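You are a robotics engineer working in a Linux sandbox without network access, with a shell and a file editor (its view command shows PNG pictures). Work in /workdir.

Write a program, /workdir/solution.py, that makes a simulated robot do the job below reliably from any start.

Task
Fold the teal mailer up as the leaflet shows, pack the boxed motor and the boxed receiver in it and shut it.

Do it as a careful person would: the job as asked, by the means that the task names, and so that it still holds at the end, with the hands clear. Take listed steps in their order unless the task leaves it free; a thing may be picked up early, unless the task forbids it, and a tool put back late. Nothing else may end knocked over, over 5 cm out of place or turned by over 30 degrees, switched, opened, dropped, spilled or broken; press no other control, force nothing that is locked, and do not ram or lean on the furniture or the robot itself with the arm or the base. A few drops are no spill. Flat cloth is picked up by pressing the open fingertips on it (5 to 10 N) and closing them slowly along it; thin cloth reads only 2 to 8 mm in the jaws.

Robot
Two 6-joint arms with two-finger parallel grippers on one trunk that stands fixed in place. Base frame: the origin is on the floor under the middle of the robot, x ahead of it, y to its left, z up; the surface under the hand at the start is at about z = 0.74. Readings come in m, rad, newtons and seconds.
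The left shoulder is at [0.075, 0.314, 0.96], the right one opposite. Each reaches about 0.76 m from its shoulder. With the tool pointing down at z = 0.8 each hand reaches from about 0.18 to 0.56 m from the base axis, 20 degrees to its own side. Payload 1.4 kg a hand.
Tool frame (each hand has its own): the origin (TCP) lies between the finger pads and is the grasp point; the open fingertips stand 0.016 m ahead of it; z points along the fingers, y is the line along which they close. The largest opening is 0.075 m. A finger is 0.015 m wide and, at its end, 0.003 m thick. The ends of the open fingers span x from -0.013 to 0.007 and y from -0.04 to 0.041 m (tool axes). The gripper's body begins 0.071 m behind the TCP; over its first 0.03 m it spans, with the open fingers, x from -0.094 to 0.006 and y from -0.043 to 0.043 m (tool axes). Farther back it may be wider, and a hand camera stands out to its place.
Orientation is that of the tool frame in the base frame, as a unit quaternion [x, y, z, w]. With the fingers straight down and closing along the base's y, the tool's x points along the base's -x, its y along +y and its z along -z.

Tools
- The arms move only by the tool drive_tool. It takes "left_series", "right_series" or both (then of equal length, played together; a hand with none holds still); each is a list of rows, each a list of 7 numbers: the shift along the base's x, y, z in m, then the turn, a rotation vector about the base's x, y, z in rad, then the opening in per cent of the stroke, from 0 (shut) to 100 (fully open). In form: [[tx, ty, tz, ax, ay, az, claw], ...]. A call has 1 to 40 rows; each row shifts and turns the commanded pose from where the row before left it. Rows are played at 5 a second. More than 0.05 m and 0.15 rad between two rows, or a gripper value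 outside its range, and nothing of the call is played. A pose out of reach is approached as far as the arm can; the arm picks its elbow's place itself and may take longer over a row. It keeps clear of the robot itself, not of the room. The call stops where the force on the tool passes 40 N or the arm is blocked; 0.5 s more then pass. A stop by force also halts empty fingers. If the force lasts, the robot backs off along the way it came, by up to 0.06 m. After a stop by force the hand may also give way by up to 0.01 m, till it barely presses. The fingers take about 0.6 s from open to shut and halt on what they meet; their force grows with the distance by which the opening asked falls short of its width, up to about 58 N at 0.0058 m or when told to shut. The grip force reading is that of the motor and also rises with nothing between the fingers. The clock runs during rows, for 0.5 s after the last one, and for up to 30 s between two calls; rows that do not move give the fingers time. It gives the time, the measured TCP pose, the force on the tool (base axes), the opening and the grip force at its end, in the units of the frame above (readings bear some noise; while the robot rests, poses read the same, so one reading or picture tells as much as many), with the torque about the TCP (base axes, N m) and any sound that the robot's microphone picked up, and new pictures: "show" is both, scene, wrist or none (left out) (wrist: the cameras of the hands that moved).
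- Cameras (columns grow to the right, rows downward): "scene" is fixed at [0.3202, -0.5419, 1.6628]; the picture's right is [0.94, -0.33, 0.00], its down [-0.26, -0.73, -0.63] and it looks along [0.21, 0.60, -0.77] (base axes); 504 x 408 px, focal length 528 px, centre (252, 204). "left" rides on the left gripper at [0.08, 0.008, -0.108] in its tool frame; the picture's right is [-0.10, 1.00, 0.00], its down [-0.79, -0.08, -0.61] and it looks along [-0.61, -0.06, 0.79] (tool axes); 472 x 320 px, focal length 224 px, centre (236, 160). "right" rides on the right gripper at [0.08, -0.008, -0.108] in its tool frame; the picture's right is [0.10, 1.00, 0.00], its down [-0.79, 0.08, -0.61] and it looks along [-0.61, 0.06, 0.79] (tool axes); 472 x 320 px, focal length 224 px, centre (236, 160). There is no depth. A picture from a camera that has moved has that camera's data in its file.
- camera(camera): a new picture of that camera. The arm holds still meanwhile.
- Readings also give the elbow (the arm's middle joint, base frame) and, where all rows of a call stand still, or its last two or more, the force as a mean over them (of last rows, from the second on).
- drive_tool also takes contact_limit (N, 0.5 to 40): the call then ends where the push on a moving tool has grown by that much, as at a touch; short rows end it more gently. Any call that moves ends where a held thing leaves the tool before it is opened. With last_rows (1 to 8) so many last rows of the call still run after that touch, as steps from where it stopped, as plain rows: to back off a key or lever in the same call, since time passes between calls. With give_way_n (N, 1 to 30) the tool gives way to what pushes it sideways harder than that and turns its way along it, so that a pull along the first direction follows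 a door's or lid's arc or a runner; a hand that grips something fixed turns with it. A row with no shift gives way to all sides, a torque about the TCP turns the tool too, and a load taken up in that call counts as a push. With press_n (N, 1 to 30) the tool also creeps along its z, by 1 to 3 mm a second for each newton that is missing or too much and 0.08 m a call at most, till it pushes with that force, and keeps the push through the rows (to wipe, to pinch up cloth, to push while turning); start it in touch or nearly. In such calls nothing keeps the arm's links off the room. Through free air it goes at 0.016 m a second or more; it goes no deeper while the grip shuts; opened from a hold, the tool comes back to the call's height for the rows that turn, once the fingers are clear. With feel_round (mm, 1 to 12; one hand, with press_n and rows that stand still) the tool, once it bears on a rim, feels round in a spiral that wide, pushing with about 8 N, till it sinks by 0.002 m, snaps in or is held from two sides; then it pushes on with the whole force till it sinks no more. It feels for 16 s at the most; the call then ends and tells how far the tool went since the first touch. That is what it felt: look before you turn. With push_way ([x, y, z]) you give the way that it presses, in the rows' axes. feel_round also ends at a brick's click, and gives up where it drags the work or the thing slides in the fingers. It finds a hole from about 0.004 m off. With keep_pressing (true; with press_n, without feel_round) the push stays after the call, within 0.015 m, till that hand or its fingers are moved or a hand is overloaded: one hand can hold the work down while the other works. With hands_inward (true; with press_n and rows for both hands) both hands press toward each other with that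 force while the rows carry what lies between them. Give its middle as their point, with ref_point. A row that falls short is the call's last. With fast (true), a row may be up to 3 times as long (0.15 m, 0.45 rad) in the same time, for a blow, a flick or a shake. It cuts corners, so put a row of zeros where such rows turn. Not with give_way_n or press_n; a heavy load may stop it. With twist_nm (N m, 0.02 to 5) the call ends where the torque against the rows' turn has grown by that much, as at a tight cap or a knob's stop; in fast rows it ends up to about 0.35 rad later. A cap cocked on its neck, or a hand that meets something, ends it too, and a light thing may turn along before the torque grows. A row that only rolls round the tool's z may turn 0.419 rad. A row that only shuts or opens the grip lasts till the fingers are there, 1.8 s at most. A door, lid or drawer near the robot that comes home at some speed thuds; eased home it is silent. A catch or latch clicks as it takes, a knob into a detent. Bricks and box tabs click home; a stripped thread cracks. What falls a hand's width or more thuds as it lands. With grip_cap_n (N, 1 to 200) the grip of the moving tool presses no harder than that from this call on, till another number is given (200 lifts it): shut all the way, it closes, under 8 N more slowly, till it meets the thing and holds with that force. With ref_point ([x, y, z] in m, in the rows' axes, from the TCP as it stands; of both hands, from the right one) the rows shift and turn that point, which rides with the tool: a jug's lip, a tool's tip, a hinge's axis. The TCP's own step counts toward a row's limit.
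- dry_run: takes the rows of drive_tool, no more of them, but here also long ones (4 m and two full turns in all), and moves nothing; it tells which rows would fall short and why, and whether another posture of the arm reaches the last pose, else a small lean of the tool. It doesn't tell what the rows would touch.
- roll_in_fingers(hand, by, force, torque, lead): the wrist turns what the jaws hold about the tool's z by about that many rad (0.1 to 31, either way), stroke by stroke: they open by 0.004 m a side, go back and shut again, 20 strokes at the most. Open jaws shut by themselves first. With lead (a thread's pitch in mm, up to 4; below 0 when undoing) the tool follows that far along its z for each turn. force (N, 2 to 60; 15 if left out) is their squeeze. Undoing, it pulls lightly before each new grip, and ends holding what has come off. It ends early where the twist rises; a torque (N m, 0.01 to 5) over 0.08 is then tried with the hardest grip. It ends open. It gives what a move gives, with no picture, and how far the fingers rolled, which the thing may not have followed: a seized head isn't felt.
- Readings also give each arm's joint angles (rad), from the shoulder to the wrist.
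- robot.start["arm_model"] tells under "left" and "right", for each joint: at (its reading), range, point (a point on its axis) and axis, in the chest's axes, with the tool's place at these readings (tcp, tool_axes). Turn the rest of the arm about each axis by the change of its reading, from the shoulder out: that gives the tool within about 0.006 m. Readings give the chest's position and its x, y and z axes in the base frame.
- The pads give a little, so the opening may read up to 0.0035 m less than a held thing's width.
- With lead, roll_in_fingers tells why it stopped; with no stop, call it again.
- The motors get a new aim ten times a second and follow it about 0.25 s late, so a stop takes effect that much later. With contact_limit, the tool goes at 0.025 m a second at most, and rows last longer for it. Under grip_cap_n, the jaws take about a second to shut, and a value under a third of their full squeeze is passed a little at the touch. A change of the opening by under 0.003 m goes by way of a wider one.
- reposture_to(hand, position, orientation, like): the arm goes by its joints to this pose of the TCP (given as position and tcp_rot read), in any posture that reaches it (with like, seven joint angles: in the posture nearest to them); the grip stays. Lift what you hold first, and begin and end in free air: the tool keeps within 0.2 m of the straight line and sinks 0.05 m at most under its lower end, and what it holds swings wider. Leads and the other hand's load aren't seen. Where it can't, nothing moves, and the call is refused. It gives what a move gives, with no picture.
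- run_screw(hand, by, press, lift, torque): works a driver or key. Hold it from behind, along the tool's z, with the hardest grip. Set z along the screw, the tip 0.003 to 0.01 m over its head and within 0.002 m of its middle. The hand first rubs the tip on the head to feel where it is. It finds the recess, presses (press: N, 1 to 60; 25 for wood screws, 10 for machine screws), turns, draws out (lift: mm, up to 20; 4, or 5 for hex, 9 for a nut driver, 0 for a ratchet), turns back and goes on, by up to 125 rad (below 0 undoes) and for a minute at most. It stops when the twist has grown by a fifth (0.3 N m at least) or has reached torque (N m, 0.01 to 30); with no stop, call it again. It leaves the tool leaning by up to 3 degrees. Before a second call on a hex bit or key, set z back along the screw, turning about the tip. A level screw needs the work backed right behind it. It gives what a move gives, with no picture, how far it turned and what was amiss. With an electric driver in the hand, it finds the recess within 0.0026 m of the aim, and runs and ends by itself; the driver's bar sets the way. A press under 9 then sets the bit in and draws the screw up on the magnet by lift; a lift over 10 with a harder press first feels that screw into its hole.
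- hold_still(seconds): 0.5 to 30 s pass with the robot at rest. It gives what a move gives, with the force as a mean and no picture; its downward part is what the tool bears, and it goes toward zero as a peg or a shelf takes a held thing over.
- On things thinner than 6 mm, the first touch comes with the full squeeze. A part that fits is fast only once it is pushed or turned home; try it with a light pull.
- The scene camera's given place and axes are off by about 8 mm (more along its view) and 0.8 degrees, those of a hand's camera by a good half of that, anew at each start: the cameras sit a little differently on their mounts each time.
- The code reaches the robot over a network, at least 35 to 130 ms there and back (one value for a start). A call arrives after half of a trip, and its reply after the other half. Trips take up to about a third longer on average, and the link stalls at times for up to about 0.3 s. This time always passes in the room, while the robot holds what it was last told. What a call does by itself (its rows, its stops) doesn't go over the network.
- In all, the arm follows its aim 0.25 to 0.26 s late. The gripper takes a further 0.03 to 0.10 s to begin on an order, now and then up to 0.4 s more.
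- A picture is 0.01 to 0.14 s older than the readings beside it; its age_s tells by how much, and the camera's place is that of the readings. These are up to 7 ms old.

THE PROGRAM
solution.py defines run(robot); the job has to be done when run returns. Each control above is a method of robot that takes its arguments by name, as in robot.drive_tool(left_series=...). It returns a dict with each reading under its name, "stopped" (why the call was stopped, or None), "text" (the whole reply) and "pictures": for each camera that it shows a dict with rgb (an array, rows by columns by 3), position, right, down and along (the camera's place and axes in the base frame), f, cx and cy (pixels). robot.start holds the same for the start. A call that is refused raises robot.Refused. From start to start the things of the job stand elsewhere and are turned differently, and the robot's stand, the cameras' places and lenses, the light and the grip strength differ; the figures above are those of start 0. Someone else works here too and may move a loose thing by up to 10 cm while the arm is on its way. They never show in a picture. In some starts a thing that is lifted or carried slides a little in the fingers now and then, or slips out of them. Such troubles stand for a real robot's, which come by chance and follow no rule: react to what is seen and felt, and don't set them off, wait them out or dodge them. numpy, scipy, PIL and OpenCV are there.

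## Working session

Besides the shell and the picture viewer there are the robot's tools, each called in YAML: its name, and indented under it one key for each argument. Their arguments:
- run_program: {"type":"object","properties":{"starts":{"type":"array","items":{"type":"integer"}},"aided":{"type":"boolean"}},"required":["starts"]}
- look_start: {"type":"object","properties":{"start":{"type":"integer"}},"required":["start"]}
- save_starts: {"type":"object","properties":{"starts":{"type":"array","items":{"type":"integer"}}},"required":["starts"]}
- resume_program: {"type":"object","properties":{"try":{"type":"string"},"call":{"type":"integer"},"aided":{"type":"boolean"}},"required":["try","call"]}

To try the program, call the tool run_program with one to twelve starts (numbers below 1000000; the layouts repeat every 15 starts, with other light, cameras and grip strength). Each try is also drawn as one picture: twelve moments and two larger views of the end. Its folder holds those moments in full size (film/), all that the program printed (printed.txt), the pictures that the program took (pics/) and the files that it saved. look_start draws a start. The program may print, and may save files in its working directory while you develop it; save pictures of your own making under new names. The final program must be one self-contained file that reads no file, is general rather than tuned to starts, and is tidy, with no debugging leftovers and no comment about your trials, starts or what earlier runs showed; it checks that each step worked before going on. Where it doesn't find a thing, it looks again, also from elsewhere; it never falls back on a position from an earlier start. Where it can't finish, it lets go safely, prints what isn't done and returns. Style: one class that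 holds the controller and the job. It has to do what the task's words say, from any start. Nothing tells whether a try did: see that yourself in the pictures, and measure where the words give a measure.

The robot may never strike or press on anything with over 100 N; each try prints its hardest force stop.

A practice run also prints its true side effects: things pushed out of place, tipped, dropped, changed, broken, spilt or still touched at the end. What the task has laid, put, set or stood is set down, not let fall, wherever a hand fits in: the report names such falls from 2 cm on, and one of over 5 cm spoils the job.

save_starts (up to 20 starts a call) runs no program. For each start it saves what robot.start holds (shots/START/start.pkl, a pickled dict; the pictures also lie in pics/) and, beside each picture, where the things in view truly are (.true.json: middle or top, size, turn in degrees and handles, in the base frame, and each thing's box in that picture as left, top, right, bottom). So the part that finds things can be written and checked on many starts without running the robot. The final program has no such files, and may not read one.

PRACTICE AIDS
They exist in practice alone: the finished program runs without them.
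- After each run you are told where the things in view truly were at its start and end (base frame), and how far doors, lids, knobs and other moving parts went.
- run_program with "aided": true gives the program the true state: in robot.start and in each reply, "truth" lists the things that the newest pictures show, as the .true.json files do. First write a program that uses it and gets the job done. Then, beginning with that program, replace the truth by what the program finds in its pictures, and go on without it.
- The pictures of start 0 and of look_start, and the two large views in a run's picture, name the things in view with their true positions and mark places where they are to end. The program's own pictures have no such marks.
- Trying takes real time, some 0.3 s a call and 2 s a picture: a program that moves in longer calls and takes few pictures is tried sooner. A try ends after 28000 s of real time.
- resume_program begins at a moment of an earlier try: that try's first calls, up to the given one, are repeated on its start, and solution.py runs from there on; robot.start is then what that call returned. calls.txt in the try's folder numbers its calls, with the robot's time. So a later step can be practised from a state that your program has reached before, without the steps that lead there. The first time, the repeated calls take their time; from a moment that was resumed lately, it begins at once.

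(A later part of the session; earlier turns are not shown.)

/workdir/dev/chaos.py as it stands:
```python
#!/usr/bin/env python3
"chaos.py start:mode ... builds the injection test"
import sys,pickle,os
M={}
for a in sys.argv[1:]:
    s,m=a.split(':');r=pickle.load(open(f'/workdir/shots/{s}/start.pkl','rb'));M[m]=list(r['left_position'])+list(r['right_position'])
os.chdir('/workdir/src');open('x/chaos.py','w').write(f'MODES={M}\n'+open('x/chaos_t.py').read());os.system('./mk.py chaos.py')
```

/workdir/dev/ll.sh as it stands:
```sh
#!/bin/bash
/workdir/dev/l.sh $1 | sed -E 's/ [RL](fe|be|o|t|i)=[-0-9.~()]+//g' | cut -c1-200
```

View /workdir/pics/a.png

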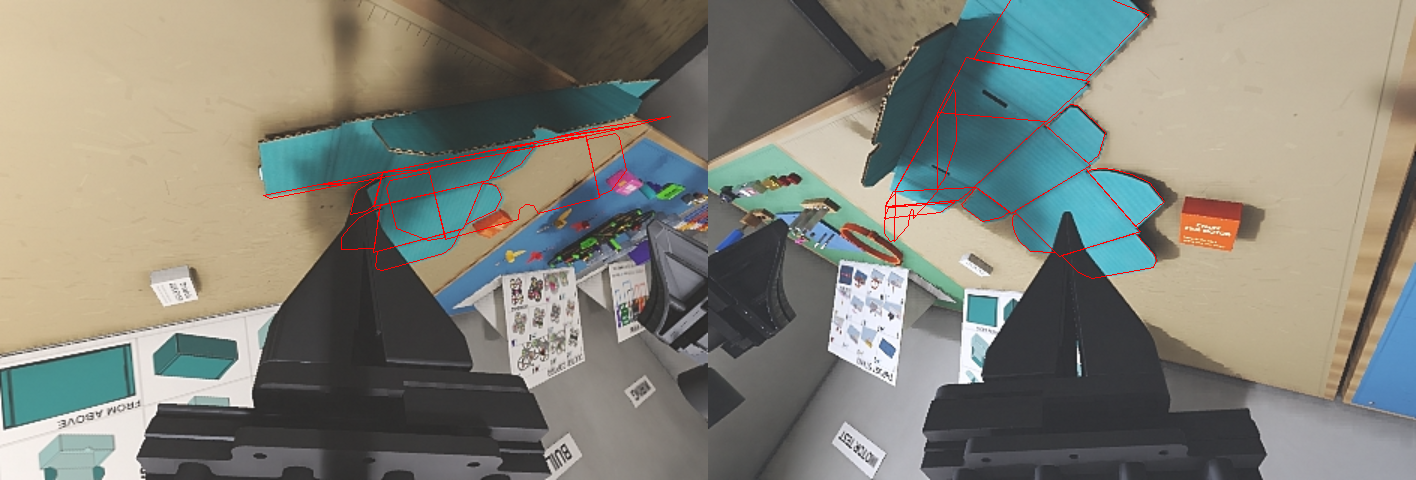

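run_program:
  starts: [200,201,202,204,205,206,207,209]
  aided: true

```text
start 200: the program ran to its end; ended at 1015 s after 517 calls; force stops 0; side effects: none; picture: runs/120_start200/film.png
truly, at the start (base frame, m): teal mailer middle [0.387, 0.044, 0.741], turned -79.0 degrees; boxed motor middle [0.518, 0.308, 0.75], turned -123.0 degrees; teal mailer inside top [0.391, 0.045, 0.743], turned -79.0 degrees; boxed receiver middle [0.304, -0.157, 0.748], turned 91.0 degrees; pink drone battery middle [0.32, 0.57, 0.753], turned -93.0 degrees; stubby aerial middle [0.318, 0.66, 0.761], turned -90.0 degrees; teal mailer right front ear middle [0.336, -0.067, 0.741], turned to -0.0 degrees (shut 90.0, open 0.0); teal mailer right wall top middle [0.414, -0.097, 0.741], turned to -0.0 degrees (shut 90.0, open 0.0); teal mailer right outer wall middle [0.408, -0.066, 0.741], turned to -0.0 degrees (shut 90.0, open 0.0); teal mailer right inner wall middle [0.42, -0.128, 0.741], turned to -0.0 degrees (shut 90.0, open 0.0); purple thumb nut middle [0.318, 0.713, 0.748], turned -90.0 degrees; teal mailer front wall middle [0.315, 0.03, 0.741], turned to 0.0 degrees (shut 90.0, open 0.0); yellow push-on propeller middle [0.448, 0.558, 0.748], turned -39.0 degrees; teal mailer right back ear middle [0.476, -0.04, 0.741], turned to 0.0 degrees (shut 90.0, open 0.0); red push-on propeller middle [0.448, 0.683, 0.748], turned -70.0 degrees; teal mailer back wall middle [0.459, 0.058, 0.741], turned to -0.0 degrees (shut 90.0, open 0.0)
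truly, at the end (base frame, m): teal mailer right wall top middle [0.39, -0.079, 0.799], turned to 82.4 degrees (shut 90.0, open 0.0); teal mailer left wall top middle [0.366, 0.08, 0.799], turned to 82.9 degrees (shut 90.0, open 0.0); teal mailer right lid wing middle [0.391, -0.071, 0.778], turned to 88.8 degrees (shut 90.0, open 0.0); teal mailer right outer wall middle [0.39, -0.082, 0.77], turned to 89.5 degrees (shut 90.0, open 0.0); teal mailer right inner wall middle [0.389, -0.075, 0.772], turned to 96.8 degrees (shut 90.0, open 0.0); teal mailer left lid wing middle [0.37, 0.072, 0.778], turned to 90.6 degrees (shut 90.0, open 0.0); teal mailer left outer wall middle [0.365, 0.083, 0.77], turned to 89.5 degrees (shut 90.0, open 0.0); teal mailer left inner wall middle [0.366, 0.076, 0.772], turned to 96.3 degrees (shut 90.0, open 0.0); teal mailer lid middle [0.38, 0.001, 0.799], turned to 90.9 degrees (shut 90.0, open 0.0); teal mailer back wall middle [0.422, 0.007, 0.77], turned to 89.1 degrees (shut 90.0, open 0.0); teal mailer tuck flap middle [0.337, -0.006, 0.774], turned to 88.6 degrees (shut 90.0, open 0.0); teal mailer front wall middle [0.334, -0.006, 0.77], turned to 91.3 degrees (shut 90.0, open 0.0); guard post middle [0.39, -0.365, 0.784], turned -90.0 degrees; red thumb nut middle [0.316, -0.353, 0.747], turned -90.0 degrees; leaflet middle [0.753, 0.196, 0.873], turned -73.0 degrees; guard ring middle [0.534, -0.417, 0.748], turned 0.0 degrees
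truly, parts that move: teal mailer right front ear turns from 90 (shut) to 0 (open) degrees: -0 at the start, -5.2 to 156.7 on the way, 89.4 at the end; teal mailer right wall top turns from 90 (shut) to 0 (open) degrees: -0 at the start, -0 to 87.6 on the way, 82.4 at the end; teal mailer right outer wall turns from 90 (shut) to 0 (open) degrees: -0 at the start, -0 to 90.5 on the way, 89.5 at the end; teal mailer right inner wall turns from 90 (shut) to 0 (open) degrees: -0 at the start, -0 to 112 on the way, 96.8 at the end; teal mailer front wall turns from 90 (shut) to 0 (open) degrees: 0 at the start, 0 to 137.2 on the way, 91.3 at the end; teal mailer right back ear turns from 90 (shut) to 0 (open) degrees: 0 at the start, 0 to 150.6 on the way, 89.2 at the end; teal mailer back wall turns from 90 (shut) to 0 (open) degrees: -0 at the start, -0 to 98.9 on the way, 89.1 at the end; teal mailer left inner wall turns from 90 (shut) to 0 (open) degrees: -0 at the start, -0 to 113.5 on the way, 96.3 at the end
While trying to fold the right ears in: the fingers missed the front wall.
The mailer is folded, packed and shut.

start 201: the program ran to its end; ended at 973 s after 483 calls; force stops 0; side effects: none; picture: runs/120_start201/film.png
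truly, at the start (base frame, m): teal mailer middle [0.404, -0.028, 0.741], turned -74.0 degrees; boxed motor middle [0.315, 0.216, 0.75], turned -140.0 degrees; teal mailer inside top [0.408, -0.026, 0.743], turned -74.0 degrees; boxed receiver middle [0.361, -0.377, 0.748], turned -51.0 degrees; teal mailer right front ear middle [0.363, -0.143, 0.741], turned to -0.0 degrees (shut 90.0, open 0.0); teal mailer right wall top middle [0.444, -0.166, 0.741], turned to -0.0 degrees (shut 90.0, open 0.0); teal mailer right inner wall middle [0.453, -0.195, 0.741], turned to -0.0 degrees (shut 90.0, open 0.0); teal mailer right outer wall middle [0.436, -0.135, 0.741], turned to -0.0 degrees (shut 90.0, open 0.0); teal mailer front wall middle [0.334, -0.048, 0.741], turned to 0.0 degrees (shut 90.0, open 0.0); teal mailer left front ear middle [0.308, 0.047, 0.741], turned to -0.0 degrees (shut 90.0, open 0.0); teal mailer right back ear middle [0.5, -0.103, 0.741], turned to 0.0 degrees (shut 90.0, open 0.0); teal mailer left inner wall middle [0.355, 0.14, 0.741], turned to -0.0 degrees (shut 90.0, open 0.0); teal mailer left wall top middle [0.364, 0.111, 0.741], turned to -0.0 degrees (shut 90.0, open 0.0); teal mailer left outer wall middle [0.373, 0.08, 0.741], turned to -0.0 degrees (shut 90.0, open 0.0); guard post middle [0.34, -0.465, 0.784], turned -90.0 degrees; teal mailer back wall middle [0.475, -0.007, 0.741], turned to -0.0 degrees (shut 90.0, open 0.0)
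truly, at the end (base frame, m): teal mailer right wall top middle [0.405, -0.098, 0.799], turned to 88.1 degrees (shut 90.0, open 0.0); teal mailer left wall top middle [0.395, 0.062, 0.799], turned to 88.1 degrees (shut 90.0, open 0.0); teal mailer right outer wall middle [0.406, -0.102, 0.77], turned to 89.5 degrees (shut 90.0, open 0.0); teal mailer right lid wing middle [0.409, -0.09, 0.776], turned to 88.9 degrees (shut 90.0, open 0.0); teal mailer left lid wing middle [0.399, 0.054, 0.776], turned to 88.9 degrees (shut 90.0, open 0.0); teal mailer right inner wall middle [0.405, -0.095, 0.771], turned to 91.2 degrees (shut 90.0, open 0.0); teal mailer left outer wall middle [0.395, 0.065, 0.77], turned to 89.5 degrees (shut 90.0, open 0.0); teal mailer left inner wall middle [0.395, 0.058, 0.771], turned to 91.1 degrees (shut 90.0, open 0.0); teal mailer lid middle [0.402, -0.018, 0.797], turned to 93.4 degrees (shut 90.0, open 0.0); teal mailer back wall middle [0.445, -0.015, 0.77], turned to 89.2 degrees (shut 90.0, open 0.0); teal mailer front wall middle [0.356, -0.021, 0.77], turned to 91.3 degrees (shut 90.0, open 0.0); leaflet middle [0.742, 0.063, 0.873], turned -89.0 degrees; guard post middle [0.34, -0.465, 0.784], turned -90.0 degrees; red thumb nut middle [0.266, -0.453, 0.747], turned -90.0 degrees; guard ring middle [0.484, -0.517, 0.748], turned 0.0 degrees; guard post middle [0.34, -0.51, 0.784], turned -90.0 degrees
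truly, parts that move: teal mailer right front ear turns from 90 (shut) to 0 (open) degrees: -0 at the start, -7.5 to 160.5 on the way, 89.4 at the end; teal mailer right wall top turns from 90 (shut) to 0 (open) degrees: -0 at the start, -0 to 91.1 on the way, 88.1 at the end; teal mailer right inner wall turns from 90 (shut) to 0 (open) degrees: -0 at the start, -0 to 110.7 on the way, 91.2 at the end; teal mailer right outer wall turns from 90 (shut) to 0 (open) degrees: -0 at the start, -0.1 to 90.6 on the way, 89.5 at the end; teal mailer front wall turns from 90 (shut) to 0 (open) degrees: 0 at the start, 0 to 138.4 on the way, 91.3 at the end; teal mailer left front ear turns from 90 (shut) to 0 (open) degrees: -0 at the start, -7.5 to 160.9 on the way, 89.3 at the end; teal mailer right back ear turns from 90 (shut) to 0 (open) degrees: 0 at the start, 0 to 145.1 on the way, 89.2 at the end; teal mailer left inner wall turns from 90 (shut) to 0 (open) degrees: -0 at the start, -0 to 105.7 on the way, 91.1 at the end
The mailer is folded, packed and shut.

start 202: the program ran to its end; ended at 1157 s after 601 calls; force stops 0; side effects: none; picture: runs/120_start202/film.png
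truly, at the start (base frame, m): teal mailer middle [0.314, 0.066, 0.741], turned -102.0 degrees; boxed motor middle [0.53, 0.301, 0.75], turned -30.0 degrees; teal mailer inside top [0.317, 0.065, 0.743], turned -102.0 degrees; boxed receiver middle [0.543, -0.215, 0.748], turned -90.0 degrees; guard post middle [0.34, -0.505, 0.784], turned -90.0 degrees; guard post middle [0.34, -0.46, 0.784], turned -90.0 degrees; guard post middle [0.34, -0.415, 0.784], turned -90.0 degrees; stubby aerial middle [0.268, 0.61, 0.761], turned -90.0 degrees; pink drone battery middle [0.27, 0.52, 0.753], turned -93.0 degrees; red thumb nut middle [0.266, -0.455, 0.747], turned -90.0 degrees; purple thumb nut middle [0.268, 0.663, 0.748], turned -90.0 degrees; red thumb nut middle [0.266, -0.403, 0.747], turned -90.0 degrees; yellow push-on propeller middle [0.398, 0.508, 0.748], turned -39.0 degrees; guard ring middle [0.484, -0.467, 0.748], turned 0.0 degrees; red push-on propeller middle [0.398, 0.633, 0.748], turned -70.0 degrees; steel bed middle [0.438, -0.695, 0.768], turned -90.0 degrees
truly, at the end (base frame, m): teal mailer middle [0.236, 0.039, 0.741], turned -107.0 degrees; boxed motor middle [0.267, 0.067, 0.753], turned -107.0 degrees; teal mailer inside top [0.24, 0.038, 0.743], turned -107.0 degrees; boxed receiver middle [0.247, -0.014, 0.751], turned -107.0 degrees; teal mailer right lid wing middle [0.275, -0.046, 0.839], turned to 96.4 degrees (shut 90.0, open 0.0); teal mailer tuck flap middle [0.308, 0.016, 0.892], turned to 61.9 degrees (shut 90.0, open 0.0); teal mailer left lid wing middle [0.317, 0.088, 0.839], turned to 92.9 degrees (shut 90.0, open 0.0); teal mailer left wall top middle [0.26, 0.115, 0.799], turned to 88.6 degrees (shut 90.0, open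 0.0); teal mailer lid middle [0.314, 0.014, 0.834], turned to 11.8 degrees (shut 90.0, open 0.0); teal mailer right wall top middle [0.212, -0.038, 0.799], turned to 88.2 degrees (shut 90.0, open 0.0); teal mailer right back ear middle [0.25, -0.05, 0.774], turned to 89.0 degrees (shut 90.0, open 0.0); teal mailer left outer wall middle [0.261, 0.119, 0.77], turned to 89.4 degrees (shut 90.0, open 0.0); teal mailer left back ear middle [0.298, 0.104, 0.774], turned to 89.0 degrees (shut 90.0, open 0.0); teal mailer left inner wall middle [0.259, 0.112, 0.771], turned to 90.7 degrees (shut 90.0, open 0.0); teal mailer left front ear middle [0.232, 0.124, 0.771], turned to 89.2 degrees (shut 90.0, open 0.0); teal mailer right outer wall middle [0.211, -0.041, 0.77], turned to 89.4 degrees (shut 90.0, open 0.0)
truly, parts that move: teal mailer left front ear turns from 90 (shut) to 0 (open) degrees: -0 at the start, -9.7 to 155.3 on the way, 89.2 at the end; teal mailer left outer wall turns from 90 (shut) to 0 (open) degrees: -0 at the start, -0 to 92.3 on the way, 89.4 at the end; teal mailer left wall top turns from 90 (shut) to 0 (open) degrees: -0 at the start, -0 to 91.5 on the way, 88.6 at the end; teal mailer left inner wall turns from 90 (shut) to 0 (open) degrees: -0 at the start, -0 to 108.3 on the way, 90.7 at the end; teal mailer right inner wall turns from 90 (shut) to 0 (open) degrees: -0 at the start, -0 to 105.3 on the way, 91 at the end; teal mailer left back ear turns from 90 (shut) to 0 (open) degrees: 0 at the start, 0 to 149.6 on the way, 89 at the end; teal mailer right wall top turns from 90 (shut) to 0 (open) degrees: -0 at the start, -0 to 92.2 on the way, 88.2 at the end; teal mailer front wall turns from 90 (shut) to 0 (open) degrees: 0 at the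 start, 0 to 139.5 on the way, 81 at the end
The lid does not go in: a hand is held up.
While trying to tuck the lid in: the right hand cannot reach its place.
While trying to tuck the lid in: the right hand cannot reach its place.
Stopped: could not tuck the lid in. Not done: shut the lid; square the mailer

start 204: the program ran to its end; ended at 1123 s after 565 calls; force stops 0; side effects: none; picture: runs/120_start204/film.png
truly, at the start (base frame, m): teal mailer middle [0.472, -0.129, 0.741], turned -139.0 degrees; boxed motor middle [0.514, 0.189, 0.75], turned 75.0 degrees; teal mailer inside top [0.475, -0.132, 0.743], turned -139.0 degrees; boxed receiver middle [0.397, -0.39, 0.748], turned 28.0 degrees; stubby aerial middle [0.418, 0.51, 0.761], turned -90.0 degrees; pink drone battery middle [0.42, 0.42, 0.753], turned -93.0 degrees; purple thumb nut middle [0.418, 0.563, 0.748], turned -90.0 degrees; yellow push-on propeller middle [0.548, 0.408, 0.748], turned -39.0 degrees; red push-on propeller middle [0.548, 0.533, 0.748], turned -70.0 degrees; red thumb nut middle [0.416, -0.503, 0.747], turned -90.0 degrees; red thumb nut middle [0.416, -0.555, 0.747], turned -90.0 degrees; brass spacer block middle [0.416, -0.635, 0.746], turned -87.0 degrees; guard post middle [0.49, -0.515, 0.784], turned -90.0 degrees; guard post middle [0.49, -0.56, 0.784], turned -90.0 degrees; top plate middle [0.418, 0.725, 0.746], turned -88.0 degrees; guard post middle [0.49, -0.605, 0.784], turned -90.0 degrees
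truly, at the end (base frame, m): teal mailer right wall top middle [0.414, -0.074, 0.799], turned to 87.6 degrees (shut 90.0, open 0.0); teal mailer left wall top middle [0.392, 0.085, 0.799], turned to 88.3 degrees (shut 90.0, open 0.0); teal mailer right outer wall middle [0.415, -0.077, 0.77], turned to 89.5 degrees (shut 90.0, open 0.0); teal mailer right lid wing middle [0.416, -0.065, 0.777], turned to 91.4 degrees (shut 90.0, open 0.0); teal mailer right inner wall middle [0.414, -0.07, 0.771], turned to 91.6 degrees (shut 90.0, open 0.0); teal mailer left lid wing middle [0.396, 0.077, 0.777], turned to 90.9 degrees (shut 90.0, open 0.0); teal mailer left outer wall middle [0.391, 0.088, 0.77], turned to 89.5 degrees (shut 90.0, open 0.0); teal mailer left inner wall middle [0.392, 0.081, 0.771], turned to 90.9 degrees (shut 90.0, open 0.0); teal mailer lid middle [0.405, 0.006, 0.798], turned to 92.1 degrees (shut 90.0, open 0.0); teal mailer back wall middle [0.447, 0.012, 0.77], turned to 89.1 degrees (shut 90.0, open 0.0); teal mailer front wall middle [0.359, 0.0, 0.77], turned to 91.3 degrees (shut 90.0, open 0.0); pink drone battery middle [0.42, 0.42, 0.753], turned -93.0 degrees; stubby aerial middle [0.418, 0.51, 0.761], turned -90.0 degrees; guard post middle [0.49, -0.515, 0.784], turned -90.0 degrees; red thumb nut middle [0.416, -0.503, 0.747], turned -90.0 degrees; guard post middle [0.49, -0.56, 0.784], turned -90.0 degrees
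truly, parts that move: teal mailer right inner wall turns from 90 (shut) to 0 (open) degrees: -0 at the start, -0 to 111.9 on the way, 91.6 at the end; teal mailer right wall top turns from 90 (shut) to 0 (open) degrees: -0 at the start, -0 to 92 on the way, 87.6 at the end; teal mailer right front ear turns from 90 (shut) to 0 (open) degrees: -0 at the start, -7.3 to 161 on the way, 89.4 at the end; teal mailer right outer wall turns from 90 (shut) to 0 (open) degrees: -0 at the start, -0.1 to 90.5 on the way, 89.5 at the end; teal mailer right back ear turns from 90 (shut) to 0 (open) degrees: 0 at the start, 0 to 143.5 on the way, 89.2 at the end; teal mailer front wall turns from 90 (shut) to 0 (open) degrees: 0 at the start, 0 to 138.3 on the way, 91.3 at the end; teal mailer right lid wing turns from 90 (shut) to 0 (open) degrees: 0 at the start, 0 to 153.4 on the way, 91.4 at the end; teal mailer back wall turns from 90 (shut) to 0 (open) degrees: -0 at the start, -0 to 98.9 on the way, 89.1 at the end
While trying to lock the right wall: injected.
The mailer is folded, packed and shut.

start 205: the program ran to its end; ended at 959 s after 490 calls; force stops 1, the hardest at 40 N; side effects: none; picture: runs/120_start205/film.png
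truly, at the start (base frame, m): teal mailer middle [0.391, 0.067, 0.741], turned -76.0 degrees; boxed motor middle [0.548, 0.307, 0.75], turned 119.0 degrees; teal mailer inside top [0.395, 0.068, 0.743], turned -76.0 degrees; boxed receiver middle [0.587, -0.097, 0.748], turned 71.0 degrees; red thumb nut middle [0.366, -0.403, 0.747], turned -90.0 degrees; red thumb nut middle [0.366, -0.455, 0.747], turned -90.0 degrees; guard post middle [0.44, -0.415, 0.784], turned -90.0 degrees; guard post middle [0.44, -0.46, 0.784], turned -90.0 degrees; guard post middle [0.44, -0.505, 0.784], turned -90.0 degrees; brass spacer block middle [0.366, -0.535, 0.746], turned -87.0 degrees; pink drone battery middle [0.37, 0.52, 0.753], turned -93.0 degrees; stubby aerial middle [0.368, 0.61, 0.761], turned -90.0 degrees; purple thumb nut middle [0.368, 0.663, 0.748], turned -90.0 degrees; yellow push-on propeller middle [0.498, 0.508, 0.748], turned -39.0 degrees; load cell middle [0.366, -0.696, 0.753], turned -90.0 degrees; guard ring middle [0.584, -0.467, 0.748], turned 0.0 degrees
truly, at the end (base frame, m): teal mailer middle [0.426, -0.006, 0.742], turned -90.0 degrees; boxed motor middle [0.548, 0.307, 0.75], turned 119.0 degrees; teal mailer inside top [0.43, -0.006, 0.743], turned -90.0 degrees; boxed receiver middle [0.521, -0.291, 0.748], turned 15.0 degrees; teal mailer right wall top middle [0.426, -0.127, 0.789], turned to 19.0 degrees (shut 90.0, open 0.0); teal mailer right inner wall middle [0.426, -0.103, 0.805], turned to 82.0 degrees (shut 90.0, open 0.0); teal mailer left inner wall middle [0.426, 0.167, 0.761], turned to 0.5 degrees (shut 90.0, open 0.0); teal mailer left wall top middle [0.426, 0.136, 0.754], turned to 1.0 degrees (shut 90.0, open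 0.0); teal mailer right outer wall middle [0.426, -0.108, 0.764], turned to 50.7 degrees (shut 90.0, open 0.0); teal mailer right front ear middle [0.396, -0.086, 0.771], turned to 90.5 degrees (shut 90.0, open 0.0); teal mailer left front ear middle [0.396, 0.074, 0.771], turned to 90.5 degrees (shut 90.0, open 0.0); teal mailer left outer wall middle [0.426, 0.105, 0.747], turned to 11.6 degrees (shut 90.0, open 0.0); teal mailer right back ear middle [0.475, -0.088, 0.774], turned to 82.8 degrees (shut 90.0, open 0.0); teal mailer left back ear middle [0.475, 0.077, 0.774], turned to 79.6 degrees (shut 90.0, open 0.0); teal mailer right lid wing middle [0.549, -0.099, 0.799], turned to -0.0 degrees (shut 90.0, open 0.0); teal mailer left lid wing middle [0.549, 0.086, 0.799], turned to -0.0 degrees (shut 90.0, open 0.0)
truly, parts that move: teal mailer left front ear turns from 90 (shut) to 0 (open) degrees: -0 at the start, -3.7 to 159 on the way, 90.5 at the end; teal mailer left wall top turns from 90 (shut) to 0 (open) degrees: -0 at the start, -0 to 7.3 on the way, 1 at the end; teal mailer left inner wall turns from 90 (shut) to 0 (open) degrees: -0 at the start, -0 to 6.5 on the way, 0.5 at the end; teal mailer left outer wall turns from 90 (shut) to 0 (open) degrees: -0 at the start, -0 to 85 on the way, 11.6 at the end; teal mailer left back ear turns from 90 (shut) to 0 (open) degrees: 0 at the start, 0 to 142.1 on the way, 79.6 at the end; teal mailer front wall turns from 90 (shut) to 0 (open) degrees: 0 at the start, 0 to 136.5 on the way, 80 at the end; teal mailer right front ear turns from 90 (shut) to 0 (open) degrees: -0 at the start, -3.7 to 155 on the way, 90.5 at the end; teal mailer right inner wall turns from 90 (shut) to 0 (open) degrees: -0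 at the start, -0 to 141.5 on the way, 82 at the end
While trying to lock the right wall: injected.
While trying to lock the right wall: an arm was stopped on its way.
While trying to lock the right wall: an arm was stopped on its way.
Stopped: could not lock the right wall. Not done: lock the side walls; pack the boxes; fold the wings and the tuck flap; shut the lid; square the mailer

start 206: the program ran to its end; ended at 755 s after 394 calls; force stops 0; side effects: mb box front is still touched; mb box left side is still touched; mb box left inner is still touched; picture: runs/120_start206/film.png
truly, at the start (base frame, m): teal mailer middle [0.485, -0.05, 0.741], turned -88.0 degrees; boxed motor middle [0.521, 0.229, 0.75], turned -107.0 degrees; teal mailer inside top [0.489, -0.05, 0.743], turned -88.0 degrees; boxed receiver middle [0.601, -0.247, 0.748], turned -136.0 degrees; stubby aerial middle [0.418, 0.51, 0.761], turned -90.0 degrees; purple thumb nut middle [0.418, 0.563, 0.748], turned -90.0 degrees; pink drone battery middle [0.42, 0.42, 0.753], turned -93.0 degrees; red thumb nut middle [0.416, -0.555, 0.747], turned -90.0 degrees; red thumb nut middle [0.416, -0.503, 0.747], turned -90.0 degrees; brass spacer block middle [0.416, -0.635, 0.746], turned -87.0 degrees; guard post middle [0.49, -0.56, 0.784], turned -90.0 degrees; guard post middle [0.49, -0.515, 0.784], turned -90.0 degrees; guard post middle [0.49, -0.605, 0.784], turned -90.0 degrees; red push-on propeller middle [0.548, 0.533, 0.748], turned -70.0 degrees; yellow push-on propeller middle [0.548, 0.408, 0.748], turned -39.0 degrees; top plate middle [0.418, 0.725, 0.746], turned -88.0 degrees
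truly, at the end (base frame, m): teal mailer middle [0.369, 0.128, 0.9], turned -121.0 degrees; boxed motor middle [0.507, 0.276, 0.75], turned -16.0 degrees; teal mailer inside top [0.373, 0.126, 0.9], turned -121.0 degrees; boxed receiver middle [0.601, -0.247, 0.748], turned -136.0 degrees; teal mailer left front ear middle [0.396, 0.208, 0.931], turned to 89.3 degrees (shut 90.0, open 0.0); teal mailer left outer wall middle [0.42, 0.196, 0.921], turned to 89.6 degrees (shut 90.0, open 0.0); teal mailer left inner wall middle [0.416, 0.184, 0.929], turned to 118.6 degrees (shut 90.0, open 0.0); teal mailer left wall top middle [0.429, 0.191, 0.951], turned to 44.0 degrees (shut 90.0, open 0.0); teal mailer left back ear middle [0.444, 0.178, 0.913], turned to 89.3 degrees (shut 90.0, open 0.0); teal mailer front wall middle [0.339, 0.149, 0.941], turned to 82.9 degrees (shut 90.0, open 0.0); teal mailer back wall middle [0.417, 0.099, 0.911], turned to 79.0 degrees (shut 90.0, open 0.0); teal mailer left lid wing middle [0.504, 0.158, 0.96], turned to 18.9 degrees (shut 90.0, open 0.0); teal mailer lid middle [0.461, 0.077, 0.961], turned to -24.1 degrees (shut 90.0, open 0.0); teal mailer right inner wall middle [0.339, 0.059, 0.933], turned to 92.1 degrees (shut 90.0, open 0.0); teal mailer right wall top middle [0.345, 0.053, 0.959], turned to 87.1 degrees (shut 90.0, open 0.0); teal mailer right outer wall middle [0.335, 0.053, 0.933], turned to 89.4 degrees (shut 90.0, open 0.0)
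truly, parts that move: teal mailer right front ear turns from 90 (shut) to 0 (open) degrees: -0 at the start, -5.4 to 155.3 on the way, 89.2 at the end; teal mailer front wall turns from 90 (shut) to 0 (open) degrees: 0 at the start, 0 to 137.4 on the way, 82.9 at the end; teal mailer left front ear turns from 90 (shut) to 0 (open) degrees: -0 at the start, -5.4 to 156.5 on the way, 89.3 at the end; teal mailer right wall top turns from 90 (shut) to 0 (open) degrees: -0 at the start, -0 to 91.8 on the way, 87.1 at the end; teal mailer left inner wall turns from 90 (shut) to 0 (open) degrees: -0 at the start, -0 to 142.6 on the way, 118.6 at the end; teal mailer right outer wall turns from 90 (shut) to 0 (open) degrees: -0 at the start, -0.1 to 90.4 on the way, 89.4 at the end; teal mailer right inner wall turns from 90 (shut) to 0 (open) degrees: -0 at the start, -0 to 107.3 on the way, 92.1 at the end; teal mailer left wall top turns from 90 (shut) to 0 (open) degrees: -0 at the start, -7 to 90 on the way, 44 at the end
While trying to lock the left wall: the mailer is not as it should be.
Stopped: the mailer is not as it should be. Not done: lock the side walls; pack the boxes; fold the wings and the tuck flap; shut the lid; square the mailer

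start 207: the program ran to its end; ended at 1111 s after 566 calls; force stops 0; side effects: none; picture: runs/120_start207/film.png
truly, at the start (base frame, m): teal mailer middle [0.383, -0.101, 0.741], turned -4.0 degrees; boxed motor middle [0.324, 0.246, 0.75], turned -78.0 degrees; teal mailer inside top [0.383, -0.097, 0.743], turned -4.0 degrees; boxed receiver middle [0.451, -0.274, 0.748], turned 162.0 degrees; teal mailer left lid wing middle [0.302, 0.05, 0.741], turned to 0.0 degrees (shut 90.0, open 0.0); teal mailer left back ear middle [0.29, -0.022, 0.741], turned to 0.0 degrees (shut 90.0, open 0.0); teal mailer lid middle [0.394, 0.043, 0.741], turned to -0.0 degrees (shut 90.0, open 0.0); guard post middle [0.34, -0.51, 0.784], turned -90.0 degrees; guard post middle [0.34, -0.465, 0.784], turned -90.0 degrees; teal mailer left outer wall middle [0.271, -0.092, 0.741], turned to -0.0 degrees (shut 90.0, open 0.0); teal mailer left wall top middle [0.24, -0.09, 0.741], turned to -0.0 degrees (shut 90.0, open 0.0); teal mailer back wall middle [0.389, -0.028, 0.741], turned to -0.0 degrees (shut 90.0, open 0.0); guard post middle [0.34, -0.555, 0.784], turned -90.0 degrees; teal mailer tuck flap middle [0.399, 0.111, 0.741], turned to -0.0 degrees (shut 90.0, open 0.0); red thumb nut middle [0.266, -0.505, 0.747], turned -90.0 degrees; teal mailer left inner wall middle [0.209, -0.087, 0.741], turned to -0.0 degrees (shut 90.0, open 0.0)
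truly, at the end (base frame, m): teal mailer right wall top middle [0.406, -0.086, 0.799], turned to 86.9 degrees (shut 90.0, open 0.0); teal mailer left wall top middle [0.382, 0.073, 0.799], turned to 88.0 degrees (shut 90.0, open 0.0); teal mailer right lid wing middle [0.408, -0.077, 0.779], turned to 90.9 degrees (shut 90.0, open 0.0); teal mailer right outer wall middle [0.407, -0.089, 0.77], turned to 89.5 degrees (shut 90.0, open 0.0); teal mailer right inner wall middle [0.406, -0.082, 0.771], turned to 92.4 degrees (shut 90.0, open 0.0); teal mailer left lid wing middle [0.386, 0.065, 0.779], turned to 91.0 degrees (shut 90.0, open 0.0); teal mailer left outer wall middle [0.381, 0.076, 0.77], turned to 89.5 degrees (shut 90.0, open 0.0); teal mailer lid middle [0.397, -0.006, 0.799], turned to 90.2 degrees (shut 90.0, open 0.0); teal mailer back wall middle [0.439, 0.0, 0.77], turned to 89.0 degrees (shut 90.0, open 0.0); teal mailer tuck flap middle [0.354, -0.013, 0.775], turned to 89.4 degrees (shut 90.0, open 0.0); teal mailer front wall middle [0.351, -0.013, 0.77], turned to 91.3 degrees (shut 90.0, open 0.0); leaflet middle [0.759, -0.032, 0.873], turned -92.0 degrees; guard post middle [0.34, -0.465, 0.784], turned -90.0 degrees; yellow push-on propeller middle [0.524, 0.462, 0.748], turned -8.0 degrees; yellow push-on propeller middle [0.398, 0.458, 0.748], turned -39.0 degrees; red thumb nut middle [0.266, -0.453, 0.747], turned -90.0 degrees
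truly, parts that move: teal mailer left lid wing turns from 90 (shut) to 0 (open) degrees: 0 at the start, 0 to 152.7 on the way, 91 at the end; teal mailer left back ear turns from 90 (shut) to 0 (open) degrees: 0 at the start, 0 to 153 on the way, 89.3 at the end; teal mailer lid turns from 90 (shut) to 0 (open) degrees: -0 at the start, -41.1 to 103.5 on the way, 90.2 at the end; teal mailer left outer wall turns from 90 (shut) to 0 (open) degrees: -0 at the start, -0 to 91.8 on the way, 89.5 at the end; teal mailer left wall top turns from 90 (shut) to 0 (open) degrees: -0 at the start, -0 to 90.1 on the way, 88 at the end; teal mailer back wall turns from 90 (shut) to 0 (open) degrees: -0 at the start, -0 to 99.2 on the way, 89 at the end; teal mailer tuck flap turns from 90 (shut) to 0 (open) degrees: -0 at the start, -3.4 to 106.2 on the way, 89.4 at the end; teal mailer left inner wall turns from 90 (shut) to 0 (open) degrees: -0 at the start, -0 to 111.3 on the way, 91.3 at the end
The mailer is folded, packed and shut.

start 209: the program ran to its end; ended at 1031 s after 514 calls; force stops 0; side effects: none; picture: runs/120_start209/film.png
truly, at the start (base frame, m): teal mailer middle [0.452, -0.05, 0.741], turned -70.0 degrees; boxed motor middle [0.419, 0.248, 0.75], turned 100.0 degrees; teal mailer inside top [0.456, -0.049, 0.743], turned -70.0 degrees; boxed receiver middle [0.444, -0.355, 0.748], turned 108.0 degrees; teal mailer left front ear middle [0.351, 0.018, 0.741], turned to -0.0 degrees (shut 90.0, open 0.0); teal mailer left inner wall middle [0.391, 0.114, 0.741], turned to -0.0 degrees (shut 90.0, open 0.0); red thumb nut middle [0.366, -0.503, 0.747], turned -90.0 degrees; teal mailer left wall top middle [0.402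, 0.085, 0.741], turned to -0.0 degrees (shut 90.0, open 0.0); teal mailer left outer wall middle [0.413, 0.055, 0.741], turned to -0.0 degrees (shut 90.0, open 0.0); red thumb nut middle [0.366, -0.555, 0.747], turned -90.0 degrees; guard post middle [0.44, -0.515, 0.784], turned -90.0 degrees; guard post middle [0.44, -0.56, 0.784], turned -90.0 degrees; teal mailer front wall middle [0.384, -0.075, 0.741], turned to 0.0 degrees (shut 90.0, open 0.0); guard post middle [0.44, -0.605, 0.784], turned -90.0 degrees; brass spacer block middle [0.366, -0.635, 0.746], turned -87.0 degrees; teal mailer left back ear middle [0.485, 0.068, 0.741], turned to 0.0 degrees (shut 90.0, open 0.0)
truly, at the end (base frame, m): teal mailer right wall top middle [0.395, -0.083, 0.799], turned to 86.3 degrees (shut 90.0, open 0.0); teal mailer left wall top middle [0.374, 0.076, 0.799], turned to 86.9 degrees (shut 90.0, open 0.0); teal mailer right lid wing middle [0.397, -0.073, 0.778], turned to 92.0 degrees (shut 90.0, open 0.0); teal mailer right outer wall middle [0.395, -0.086, 0.77], turned to 89.5 degrees (shut 90.0, open 0.0); teal mailer right inner wall middle [0.394, -0.079, 0.771], turned to 93.0 degrees (shut 90.0, open 0.0); teal mailer left lid wing middle [0.379, 0.069, 0.778], turned to 90.3 degrees (shut 90.0, open 0.0); teal mailer left outer wall middle [0.374, 0.08, 0.77], turned to 89.5 degrees (shut 90.0, open 0.0); teal mailer left inner wall middle [0.375, 0.073, 0.771], turned to 92.3 degrees (shut 90.0, open 0.0); teal mailer lid middle [0.387, -0.003, 0.798], turned to 91.5 degrees (shut 90.0, open 0.0); teal mailer back wall middle [0.429, 0.003, 0.77], turned to 89.1 degrees (shut 90.0, open 0.0); teal mailer front wall middle [0.341, -0.009, 0.77], turned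 to 91.3 degrees (shut 90.0, open 0.0); pink drone battery middle [0.37, 0.42, 0.753], turned -93.0 degrees; guard post middle [0.44, -0.515, 0.784], turned -90.0 degrees; red thumb nut middle [0.366, -0.503, 0.747], turned -90.0 degrees; stubby aerial middle [0.368, 0.51, 0.761], turned -90.0 degrees; leaflet middle [0.844, -0.039, 0.873], turned -93.0 degrees
truly, parts that move: teal mailer left front ear turns from 90 (shut) to 0 (open) degrees: -0 at the start, -6.8 to 155.3 on the way, 89.4 at the end; teal mailer left inner wall turns from 90 (shut) to 0 (open) degrees: -0 at the start, -0 to 111.6 on the way, 92.3 at the end; teal mailer left wall top turns from 90 (shut) to 0 (open) degrees: -0 at the start, -0 to 89.2 on the way, 86.9 at the end; teal mailer left outer wall turns from 90 (shut) to 0 (open) degrees: -0 at the start, -0 to 91.5 on the way, 89.5 at the end; teal mailer front wall turns from 90 (shut) to 0 (open) degrees: 0 at the start, 0 to 138.1 on the way, 91.3 at the end; teal mailer left back ear turns from 90 (shut) to 0 (open) degrees: 0 at the start, 0 to 147.2 on the way, 89.3 at the end; teal mailer right front ear turns from 90 (shut) to 0 (open) degrees: -0 at the start, -6.8 to 164.4 on the way, 89.4 at the end; teal mailer right outer wall turns from 90 (shut) to 0 (open) degrees: -0 at the start, -0.1 to 90.5 on the way, 89.5 at the end
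While trying to raise the front wall: injected.
The mailer is folded, packed and shut.
```

```bash
cd /workdir; for d in runs/120*; do echo $d; grep "INJECT\|TROUBLE\|TRY.* [1-9] margin\|FAILED\|fallen\|END " $d/log.txt | grep -v "lay the blank\|lift the back wall 1" | cut -c1-170; done
```

```text
runs/120_start200
0 INJECT tip2
156 TROUBLE fold the right ears in the fingers missed the front wall 
169 fallen? 86.97 0.30 429.49 0.89
201 TRY fold the right ears in 1 margin 17.0
391 TRY put the receiver in the mailer 1 margin 38.8
514 END [0.378, 0.0, 0.741] -82.0 front=91.3 back=89.1 lid=90.9 tuck=88.6 Rw=88.8 Ro=89.5 Rt=82.4 Ri=96.8 Lw=90.6 Lo=89.5 Lt=82.9 Li=96.3
runs/120_start201
0 INJECT tip3
192 fallen? 81.82 0.22 452.77 0.88
214 fallen? 776.67 0.73 345.19 0.24
480 END [0.4, -0.018, 0.741] -86.0 front=91.3 back=89.2 lid=93.4 tuck=86.0 Rw=88.9 Ro=89.5 Rt=88.1 Ri=91.2 Lw=88.9 Lo=89.5 Lt=88.1 Li=91.1
runs/120_start202
0 INJECT tip4
215 fallen? 805.88 0.74 264.37 0.12
233 fallen? 707.67 0.73 374.80 0.23
417 TRY fold the right wing in 1 margin 8.5
466 TRY fold the left wing in 1 margin 8.2
513 TRY stand the lid upright 1 margin -7.6
549 TROUBLE lid a hand is held up
561 TROUBLE tuck the lid in the right hand cannot reach its place ('UNREACH', 'left', array([-48., 122., 149.]), array([ 0.35,  1.16,  0.38,  1.36,  1.02, -1.18]), 0)
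574 TRY tuck the lid in 1 margin -82.9
575 TROUBLE tuck the lid in the right hand cannot reach its place ('UNREACH', 'left', array([-48., 122., 149.]), array([ 0.35,  1.16,  0.38,  1.36,  1.02, -1.18]), 0)
588 TRY tuck the lid in 2 margin -83.2
588 FAILED shut could not tuck the lid in 
601 END [0.236, 0.039, 0.741] -107.0 lid=11.8 tuck=61.9 Rbe=89.0 Rw=96.4 Ro=89.4 Rt=88.2 Lfe=89.2 Lbe=89.0 Lw=92.9 Lo=89.4 Lt=88.6 Li=90.7
runs/120_start204
0 INJECT wrap
231 fallen? 702.36 0.69 352.56 0.15
249 fallen? 591.36 0.58 334.59 0.16
268 TROUBLE lock the right wall injected 
281 fallen? 126.54 0.19 320.80 0.64
349 TRY lock the right wall 1 margin 29.8
562 END [0.403, 0.006, 0.741] -82.0 front=91.3 back=89.1 lid=92.1 tuck=87.4 Rw=91.4 Ro=89.5 Rt=87.6 Ri=91.6 Lw=90.9 Lo=89.5 Lt=88.3 Li=90.9
runs/120_start205
0 INJECT seatR
127 TRY lift the back wall 2 margin 5.8
273 TROUBLE lock the right wall injected 
286 fallen? 173.82 0.27 332.83 0.54
290 fallen? 135.98 0.26 487.34 0.81
309 fallen? 438.78 0.73 216.30 0.28
368 TROUBLE lock the right wall an arm was stopped on its way 
381 fallen? 80.44 0.21 97.10 0.22
385 fallen? 99.26 0.23 475.91 0.76
393 TRY lock the right wall 1 margin -175.3
404 fallen? 499.21 0.73 239.63 0.22
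464 TROUBLE lock the right wall an arm was stopped on its way 
477 TRY lock the right wall 2 margin -92.3
477 FAILED close_walls could not lock the right wall 
490 END [0.426, -0.006, 0.742] -90.0 Rfe=90.5 Rbe=82.8 Ro=50.7 Rt=19.0 Ri=82.0 Lfe=90.5 Lbe=79.6 Lo=11.6 Lt=1.0 Li=0.5
runs/120_start206
0 INJECT noclickL
356 TROUBLE lock the left wall the mailer is not as it should be 
381 FAILED close_walls the mailer is not as it should be 
394 END [0.369, 0.128, 0.9] -121.0 front=82.9 back=79.0 lid=-24.1 Ro=89.4 Rt=87.1 Ri=92.1 Lfe=89.3 Lbe=89.3 Lw=18.9 Lo=89.6 Lt=44.0 Li=118.6
runs/120_start207
0 INJECT rim
172 TRY lift the back wall 2 margin 6.3
292 fallen? 816.60 0.72 525.93 0.22
563 END [0.394, -0.006, 0.741] -81.0 front=91.3 back=89.0 lid=90.2 tuck=89.4 Rw=90.9 Ro=89.5 Rt=86.9 Ri=92.4 Lfe=89.4 Lw=91.0 Lo=89.5 Lt=88.0
runs/120_start209
0 INJECT front
130 TROUBLE raise the front wall injected 
143 fallen? 41.55 0.23 351.23 0.98
166 TRY raise the front wall 1 margin 19.5
240 fallen? 717.46 0.71 352.26 0.13
258 fallen? 733.12 0.65 433.16 0.09
511 END [0.385, -0.003, 0.741] -83.0 front=91.3 back=89.1 lid=91.5 Rw=92.0 Ro=89.5 Rt=86.3 Ri=93.0 Lfe=89.4 Lbe=89.3 Lw=90.3 Lo=89.5 Lt=86.9 Li=92.3
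```

```bash
cd /workdir; sed -n '/MARK s6/,/^561/p' runs/120_start202/log.txt | sed -E 's/ [RL](fe|be|o|t|i)=[-0-9.~()]+//g' | cut -c1-190; grep target runs/120_start202/log.txt
```

```text
368 MARK s6 t=701
370 front held 2.40
372 LOOK [1] 0.67/193 [418.4   0.2] -89.3 d [-0.6  0.5] front=80(82) back=63(60) lid=6
377 wing 3 [0.415, 0.009, 0.742] -85.0 front=81.6 back=56.1 lid=10.0 tuck=0.5 Rw=120.9
381 LOOK [1] 0.73/146 [421.2   3.1] -87.1 d [2.9 2.9] front=80(82) back=63(57) lid=7(12) Rw=71(72)
386 wing 1.50 [0.415, 0.009, 0.742] -86.0 front=81.4 back=52.3 lid=5.2 tuck=0.5 Rw=136.7
390 LOOK [1] 0.78/153 [426.    3.1] -87.7 d [4.7 0. ] front=81(81) back=61(52) lid=2(10) Rw=81(82)
397 LOOK [1, -1] 0.58/353 [424.5   4.6] -87.5 d [-1.5  1.4] front=78 back=59 Rw=81(82)
397 TRY fold the right wing in 0 margin -4.9
399 front held 2.40
401 LOOK [1] 0.71/160 [421.7   3.9] -87.4 d [-2.7 -0.7] front=72~6(81) back=60(52) lid=3 Rw=81
406 wing 3 [0.416, 0.008, 0.744] -87.0 front=81.1 back=52.2 lid=3.3 tuck=0.5 Rw=164.5
410 LOOK [1] 0.67/129 [424.6   1.7] -88.1 d [ 2.8 -2.2] front=72~6(81) back=61(52) lid=4 Rw=93(97)
417 LOOK [1, -1] 0.58/331 [422.6   5.1] -87.2 d [-1.9  3.5] front=77 back=60 Rw=95(97)
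417 TRY fold the right wing in 1 margin 8.5
419 front held 2.60
421 LOOK [-1] 0.50/190 [434.   -6.6] -91.1 d [ 11.3 -11.7] front=95(81) back=60(52) Rw=94(97)
426 wing 3 [0.418, 0.008, 0.744] -87.0 front=80.9 back=52.1 lid=7.2 tuck=0.5 Lw=-1.3
430 LOOK [-1] 0.81/135 [431.9  -0.6] -87.5 d [ 9.2 -5.8] front=77~3(81) back=61(52) lid=4(8) Rw=95(97) Lw=-6(-1)
435 wing 1.50 [0.423, 0.004, 0.744] -90.0 front=80.9 back=52.1 lid=4.2 Lw=124.0
439 LOOK [-1] 0.77/144 [433.3  -3.2] -89.9 d [ 1.4 -2.6] front=77~3(81) back=61(52) lid=6(12) Rw=95(97) Lw=73(73)
446 LOOK [1, -1] 0.64/333 [431.3  -1.7] -90.5 d [-2.   1.5] front=78(81) back=60 Rw=95(97) Lw=73(73)
446 TRY fold the left wing in 0 margin -12.9
448 front held 2.70
450 LOOK [-1] 0.63/150 [434.4  -5.7] -91.3 d [ 3.1 -4. ] front=76(81) back=60(52) Rw=96(97) Lw=73
455 wing 3 [0.427, 0.003, 0.743] -90.0 front=80.7 back=52.0 lid=3.1 Lw=156.5
459 LOOK [-1] 0.83/133 [439.6  -4.2] -90.8 d [5.2 1.5] front=76(81) back=60(52) Rw=97(97) Lw=94(93)
466 LOOK [1, -1] 0.73/331 [436.5  -2.9] -91.1 d [-3.1  1.4] front=78(81) back=58 lid=3 Rw=97(97) Lw=94(93)
466 TRY fold the left wing in 1 margin 8.2
466 MARK wings t=925
469 LOOK [-1] 0.67/185 [436.   -3.8] -91.1 d [-0.5 -0.9] front=78(81) back=57(52) lid=3(9) Rw=97(97) Lw=94
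471 LEAN [-1] 1.90
473 tuck pinched 6.20 [0.429, 0.005, 0.741] -90.0 front=80.6 back=51.8 lid=7.0 tuck=26.7 Rw=96.7 Lw=93.2
476 tuck most [0.428, 0.004, 0.741] -89.0 front=80.7 back=51.5 lid=6.5 tuck=100.6 Rw=96.7 Lw=93.1
485 LOOK [1, -1] 0.74/284 [438.   -2.5] -90.4 d [2.  1.3] front=78 back=56 lid=6 tuck=61~8(59) Rw=97(97) Lw=94(93)
485 TRY fold the tuck flap 0 margin 6.0
489 tuck pinched 2.20 [0.429, 0.004, 0.742] -90.0 back=51.5 lid=11.9 tuck=60.0 Rw=96.6 Lw=93.1
492 lid most [0.325, 0.015, 0.757] -87.0 front=80.7 back=51.5 lid=17.1 tuck=103.6 Rw=96.6 Lw=93.1
499 LOOK [1, -1] 0.73/343 [385.7  -2.2] -91.3 d [-52.3   0.2] front=79 back=54 lid=10(12) tuck=56~8(61) Rw=97(97) Lw=94(93)
499 TRY stand the lid upright 0 margin -9.2
503 tuck pinched 2.30 [0.375, 0.002, 0.742] -91.0 back=51.6 lid=11.2 tuck=57.9 Rw=96.6 Lw=93.1
506 lid most [0.27, 0.013, 0.76] -89.0 front=80.8 back=51.6 lid=18.2 tuck=104.8 Rw=96.6 Lw=93.1
513 LOOK [1, -1] 0.77/333 [337.2  -2.9] -92.3 d [-48.5  -0.7] front=79 back=53 lid=12(12) tuck=56~8(62) Rw=96(97) Lw=93(93)
513 TRY stand the lid upright 1 margin -7.6
513 MARK s7 t=1039
513 slide mailer 1 (422, 0)
516 front held 2.40
524 LOOK [1, -1] 0.79/282 [414.4  -0.5] -90.9 d [-7.6 -0.5] front=80 back=52 lid=13(11) tuck=56~8(62) Rw=96(97) Lw=93(93)
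527 LOOK [1] 0.93/150 [395.8 -17.9] -97.5 d [-18.6 -17.4] front=80(81) back=52(52) lid=13(11) tuck=56~8(62) Rw=97(96) Lw=93(93)
531   steer 1 [-3.8 -2.   4.4] [0. 0. 0.] [0.312, 0.008, 0.741] -106.0 back=51.6 lid=13.1 tuck=63.7 Rw=96.5 Lw=93.0
533   steer 1 [-1.9 -1.3  1.4] [-2.6 -1.4  3.1] [0.297, 0.013, 0.743] -107.0 back=51.6 lid=11.4 tuck=61.9 Rw=96.5 Lw=92.9
535   steer 1 [-3.   1.7  5.7] [-4.  -2.3  4.1] [0.295, 0.014, 0.741] -107.0 back=51.6 lid=12.1 tuck=61.8 Rw=96.5 Lw=92.9
537   steer 1 [-1.3 -2.1 -2.1] [-6.1 -1.1  8. ] [0.269, 0.023, 0.742] -109.0 back=51.6 lid=12.1 tuck=61.6 Rw=96.4 Lw=92.9
539   steer 1 [-7.6 -3.7  3.5] [0. 0. 0.] [0.25, 0.03, 0.741] -111.0 back=51.6 lid=12.0 tuck=62.3 Rw=96.4 Lw=92.9
539   steer -1 [0.1 8.8 0.1] [0. 0. 0.] 
541   steer 1 [-4.4  2.1  3.8] [-5.3 -2.6  2.4] [0.244, 0.033, 0.741] -111.0 back=51.6 lid=12.0 tuck=62.3 Rw=96.4 Lw=92.9
541   steer -1 [ 0.5  2.  -0.6] [0.  6.2 0.1] 
543   steer 1 [ 1.2 -9.7 -6.9] [-8.4 -1.1  5.1] [0.238, 0.038, 0.743] -110.0 back=51.6 lid=12.2 tuck=66.1 Rw=96.4 Lw=92.9
543   steer -1 [ 0.1 -0.1  0.1] [ 0.4  7.6 -0.3] 
545   steer 1 [  2.  -10.   -8.9] [-7.6 -7.9  0.2] [0.238, 0.038, 0.743] -110.0 back=51.6 lid=13.3 tuck=65.6 Rw=96.4 Lw=92.9
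545   steer -1 [-0.1 -0.   0.1] [ 0.5  7.5 -0.3] 
547   steer 1 [  3.5 -11.6  -8.4] [ -6.3 -13.9  -6. ] [0.237, 0.039, 0.743] -110.0 back=51.6 lid=13.9 tuck=65.4 Rw=96.4 Lw=92.9
547   steer -1 [-0.2 -0.   0. ] [ 0.4  7.5 -0.2] 
549   steer 1 [  7.7 -19.6 -13.8] [ -5.  -13.8 -11.9] [0.225, 0.045, 0.752] -109.0 back=51.6 lid=18.6 tuck=72.1 Rw=96.4 Lw=92.9
549   steer -1 [-0.2  0.3  0. ] [ 0.3  7.5 -0.2] 
549 TROUBLE lid a hand is held up
551 let go [0.225, 0.045, 0.754] -110.0 back=60.5 lid=25.5 tuck=64.1 Rw=96.4 Lw=92.9
556 LOOK [1, -1] 0.18/283 [687.2  18. ] -62.4 d [291.4  35.9] front=80 back=103~3(63) lid=63~3(12) tuck=70~3(62) Rw=97(96) Lw=93(93)
560 LOOK [1, -1, 0] 0.81/533 [244.3  37.5] -108.3 d [-151.4   55.4] front=83 back=61(63) lid=16(12) tuck=61(62) Rw=97(96) Lw=95(93)
560 TRY tuck the lid in 0 margin -82.9
560 slide mailer 1 (422, 0)
561 LEAN [-1] 13.53
21 target (405, 0) room [205. 115. 110.]
```

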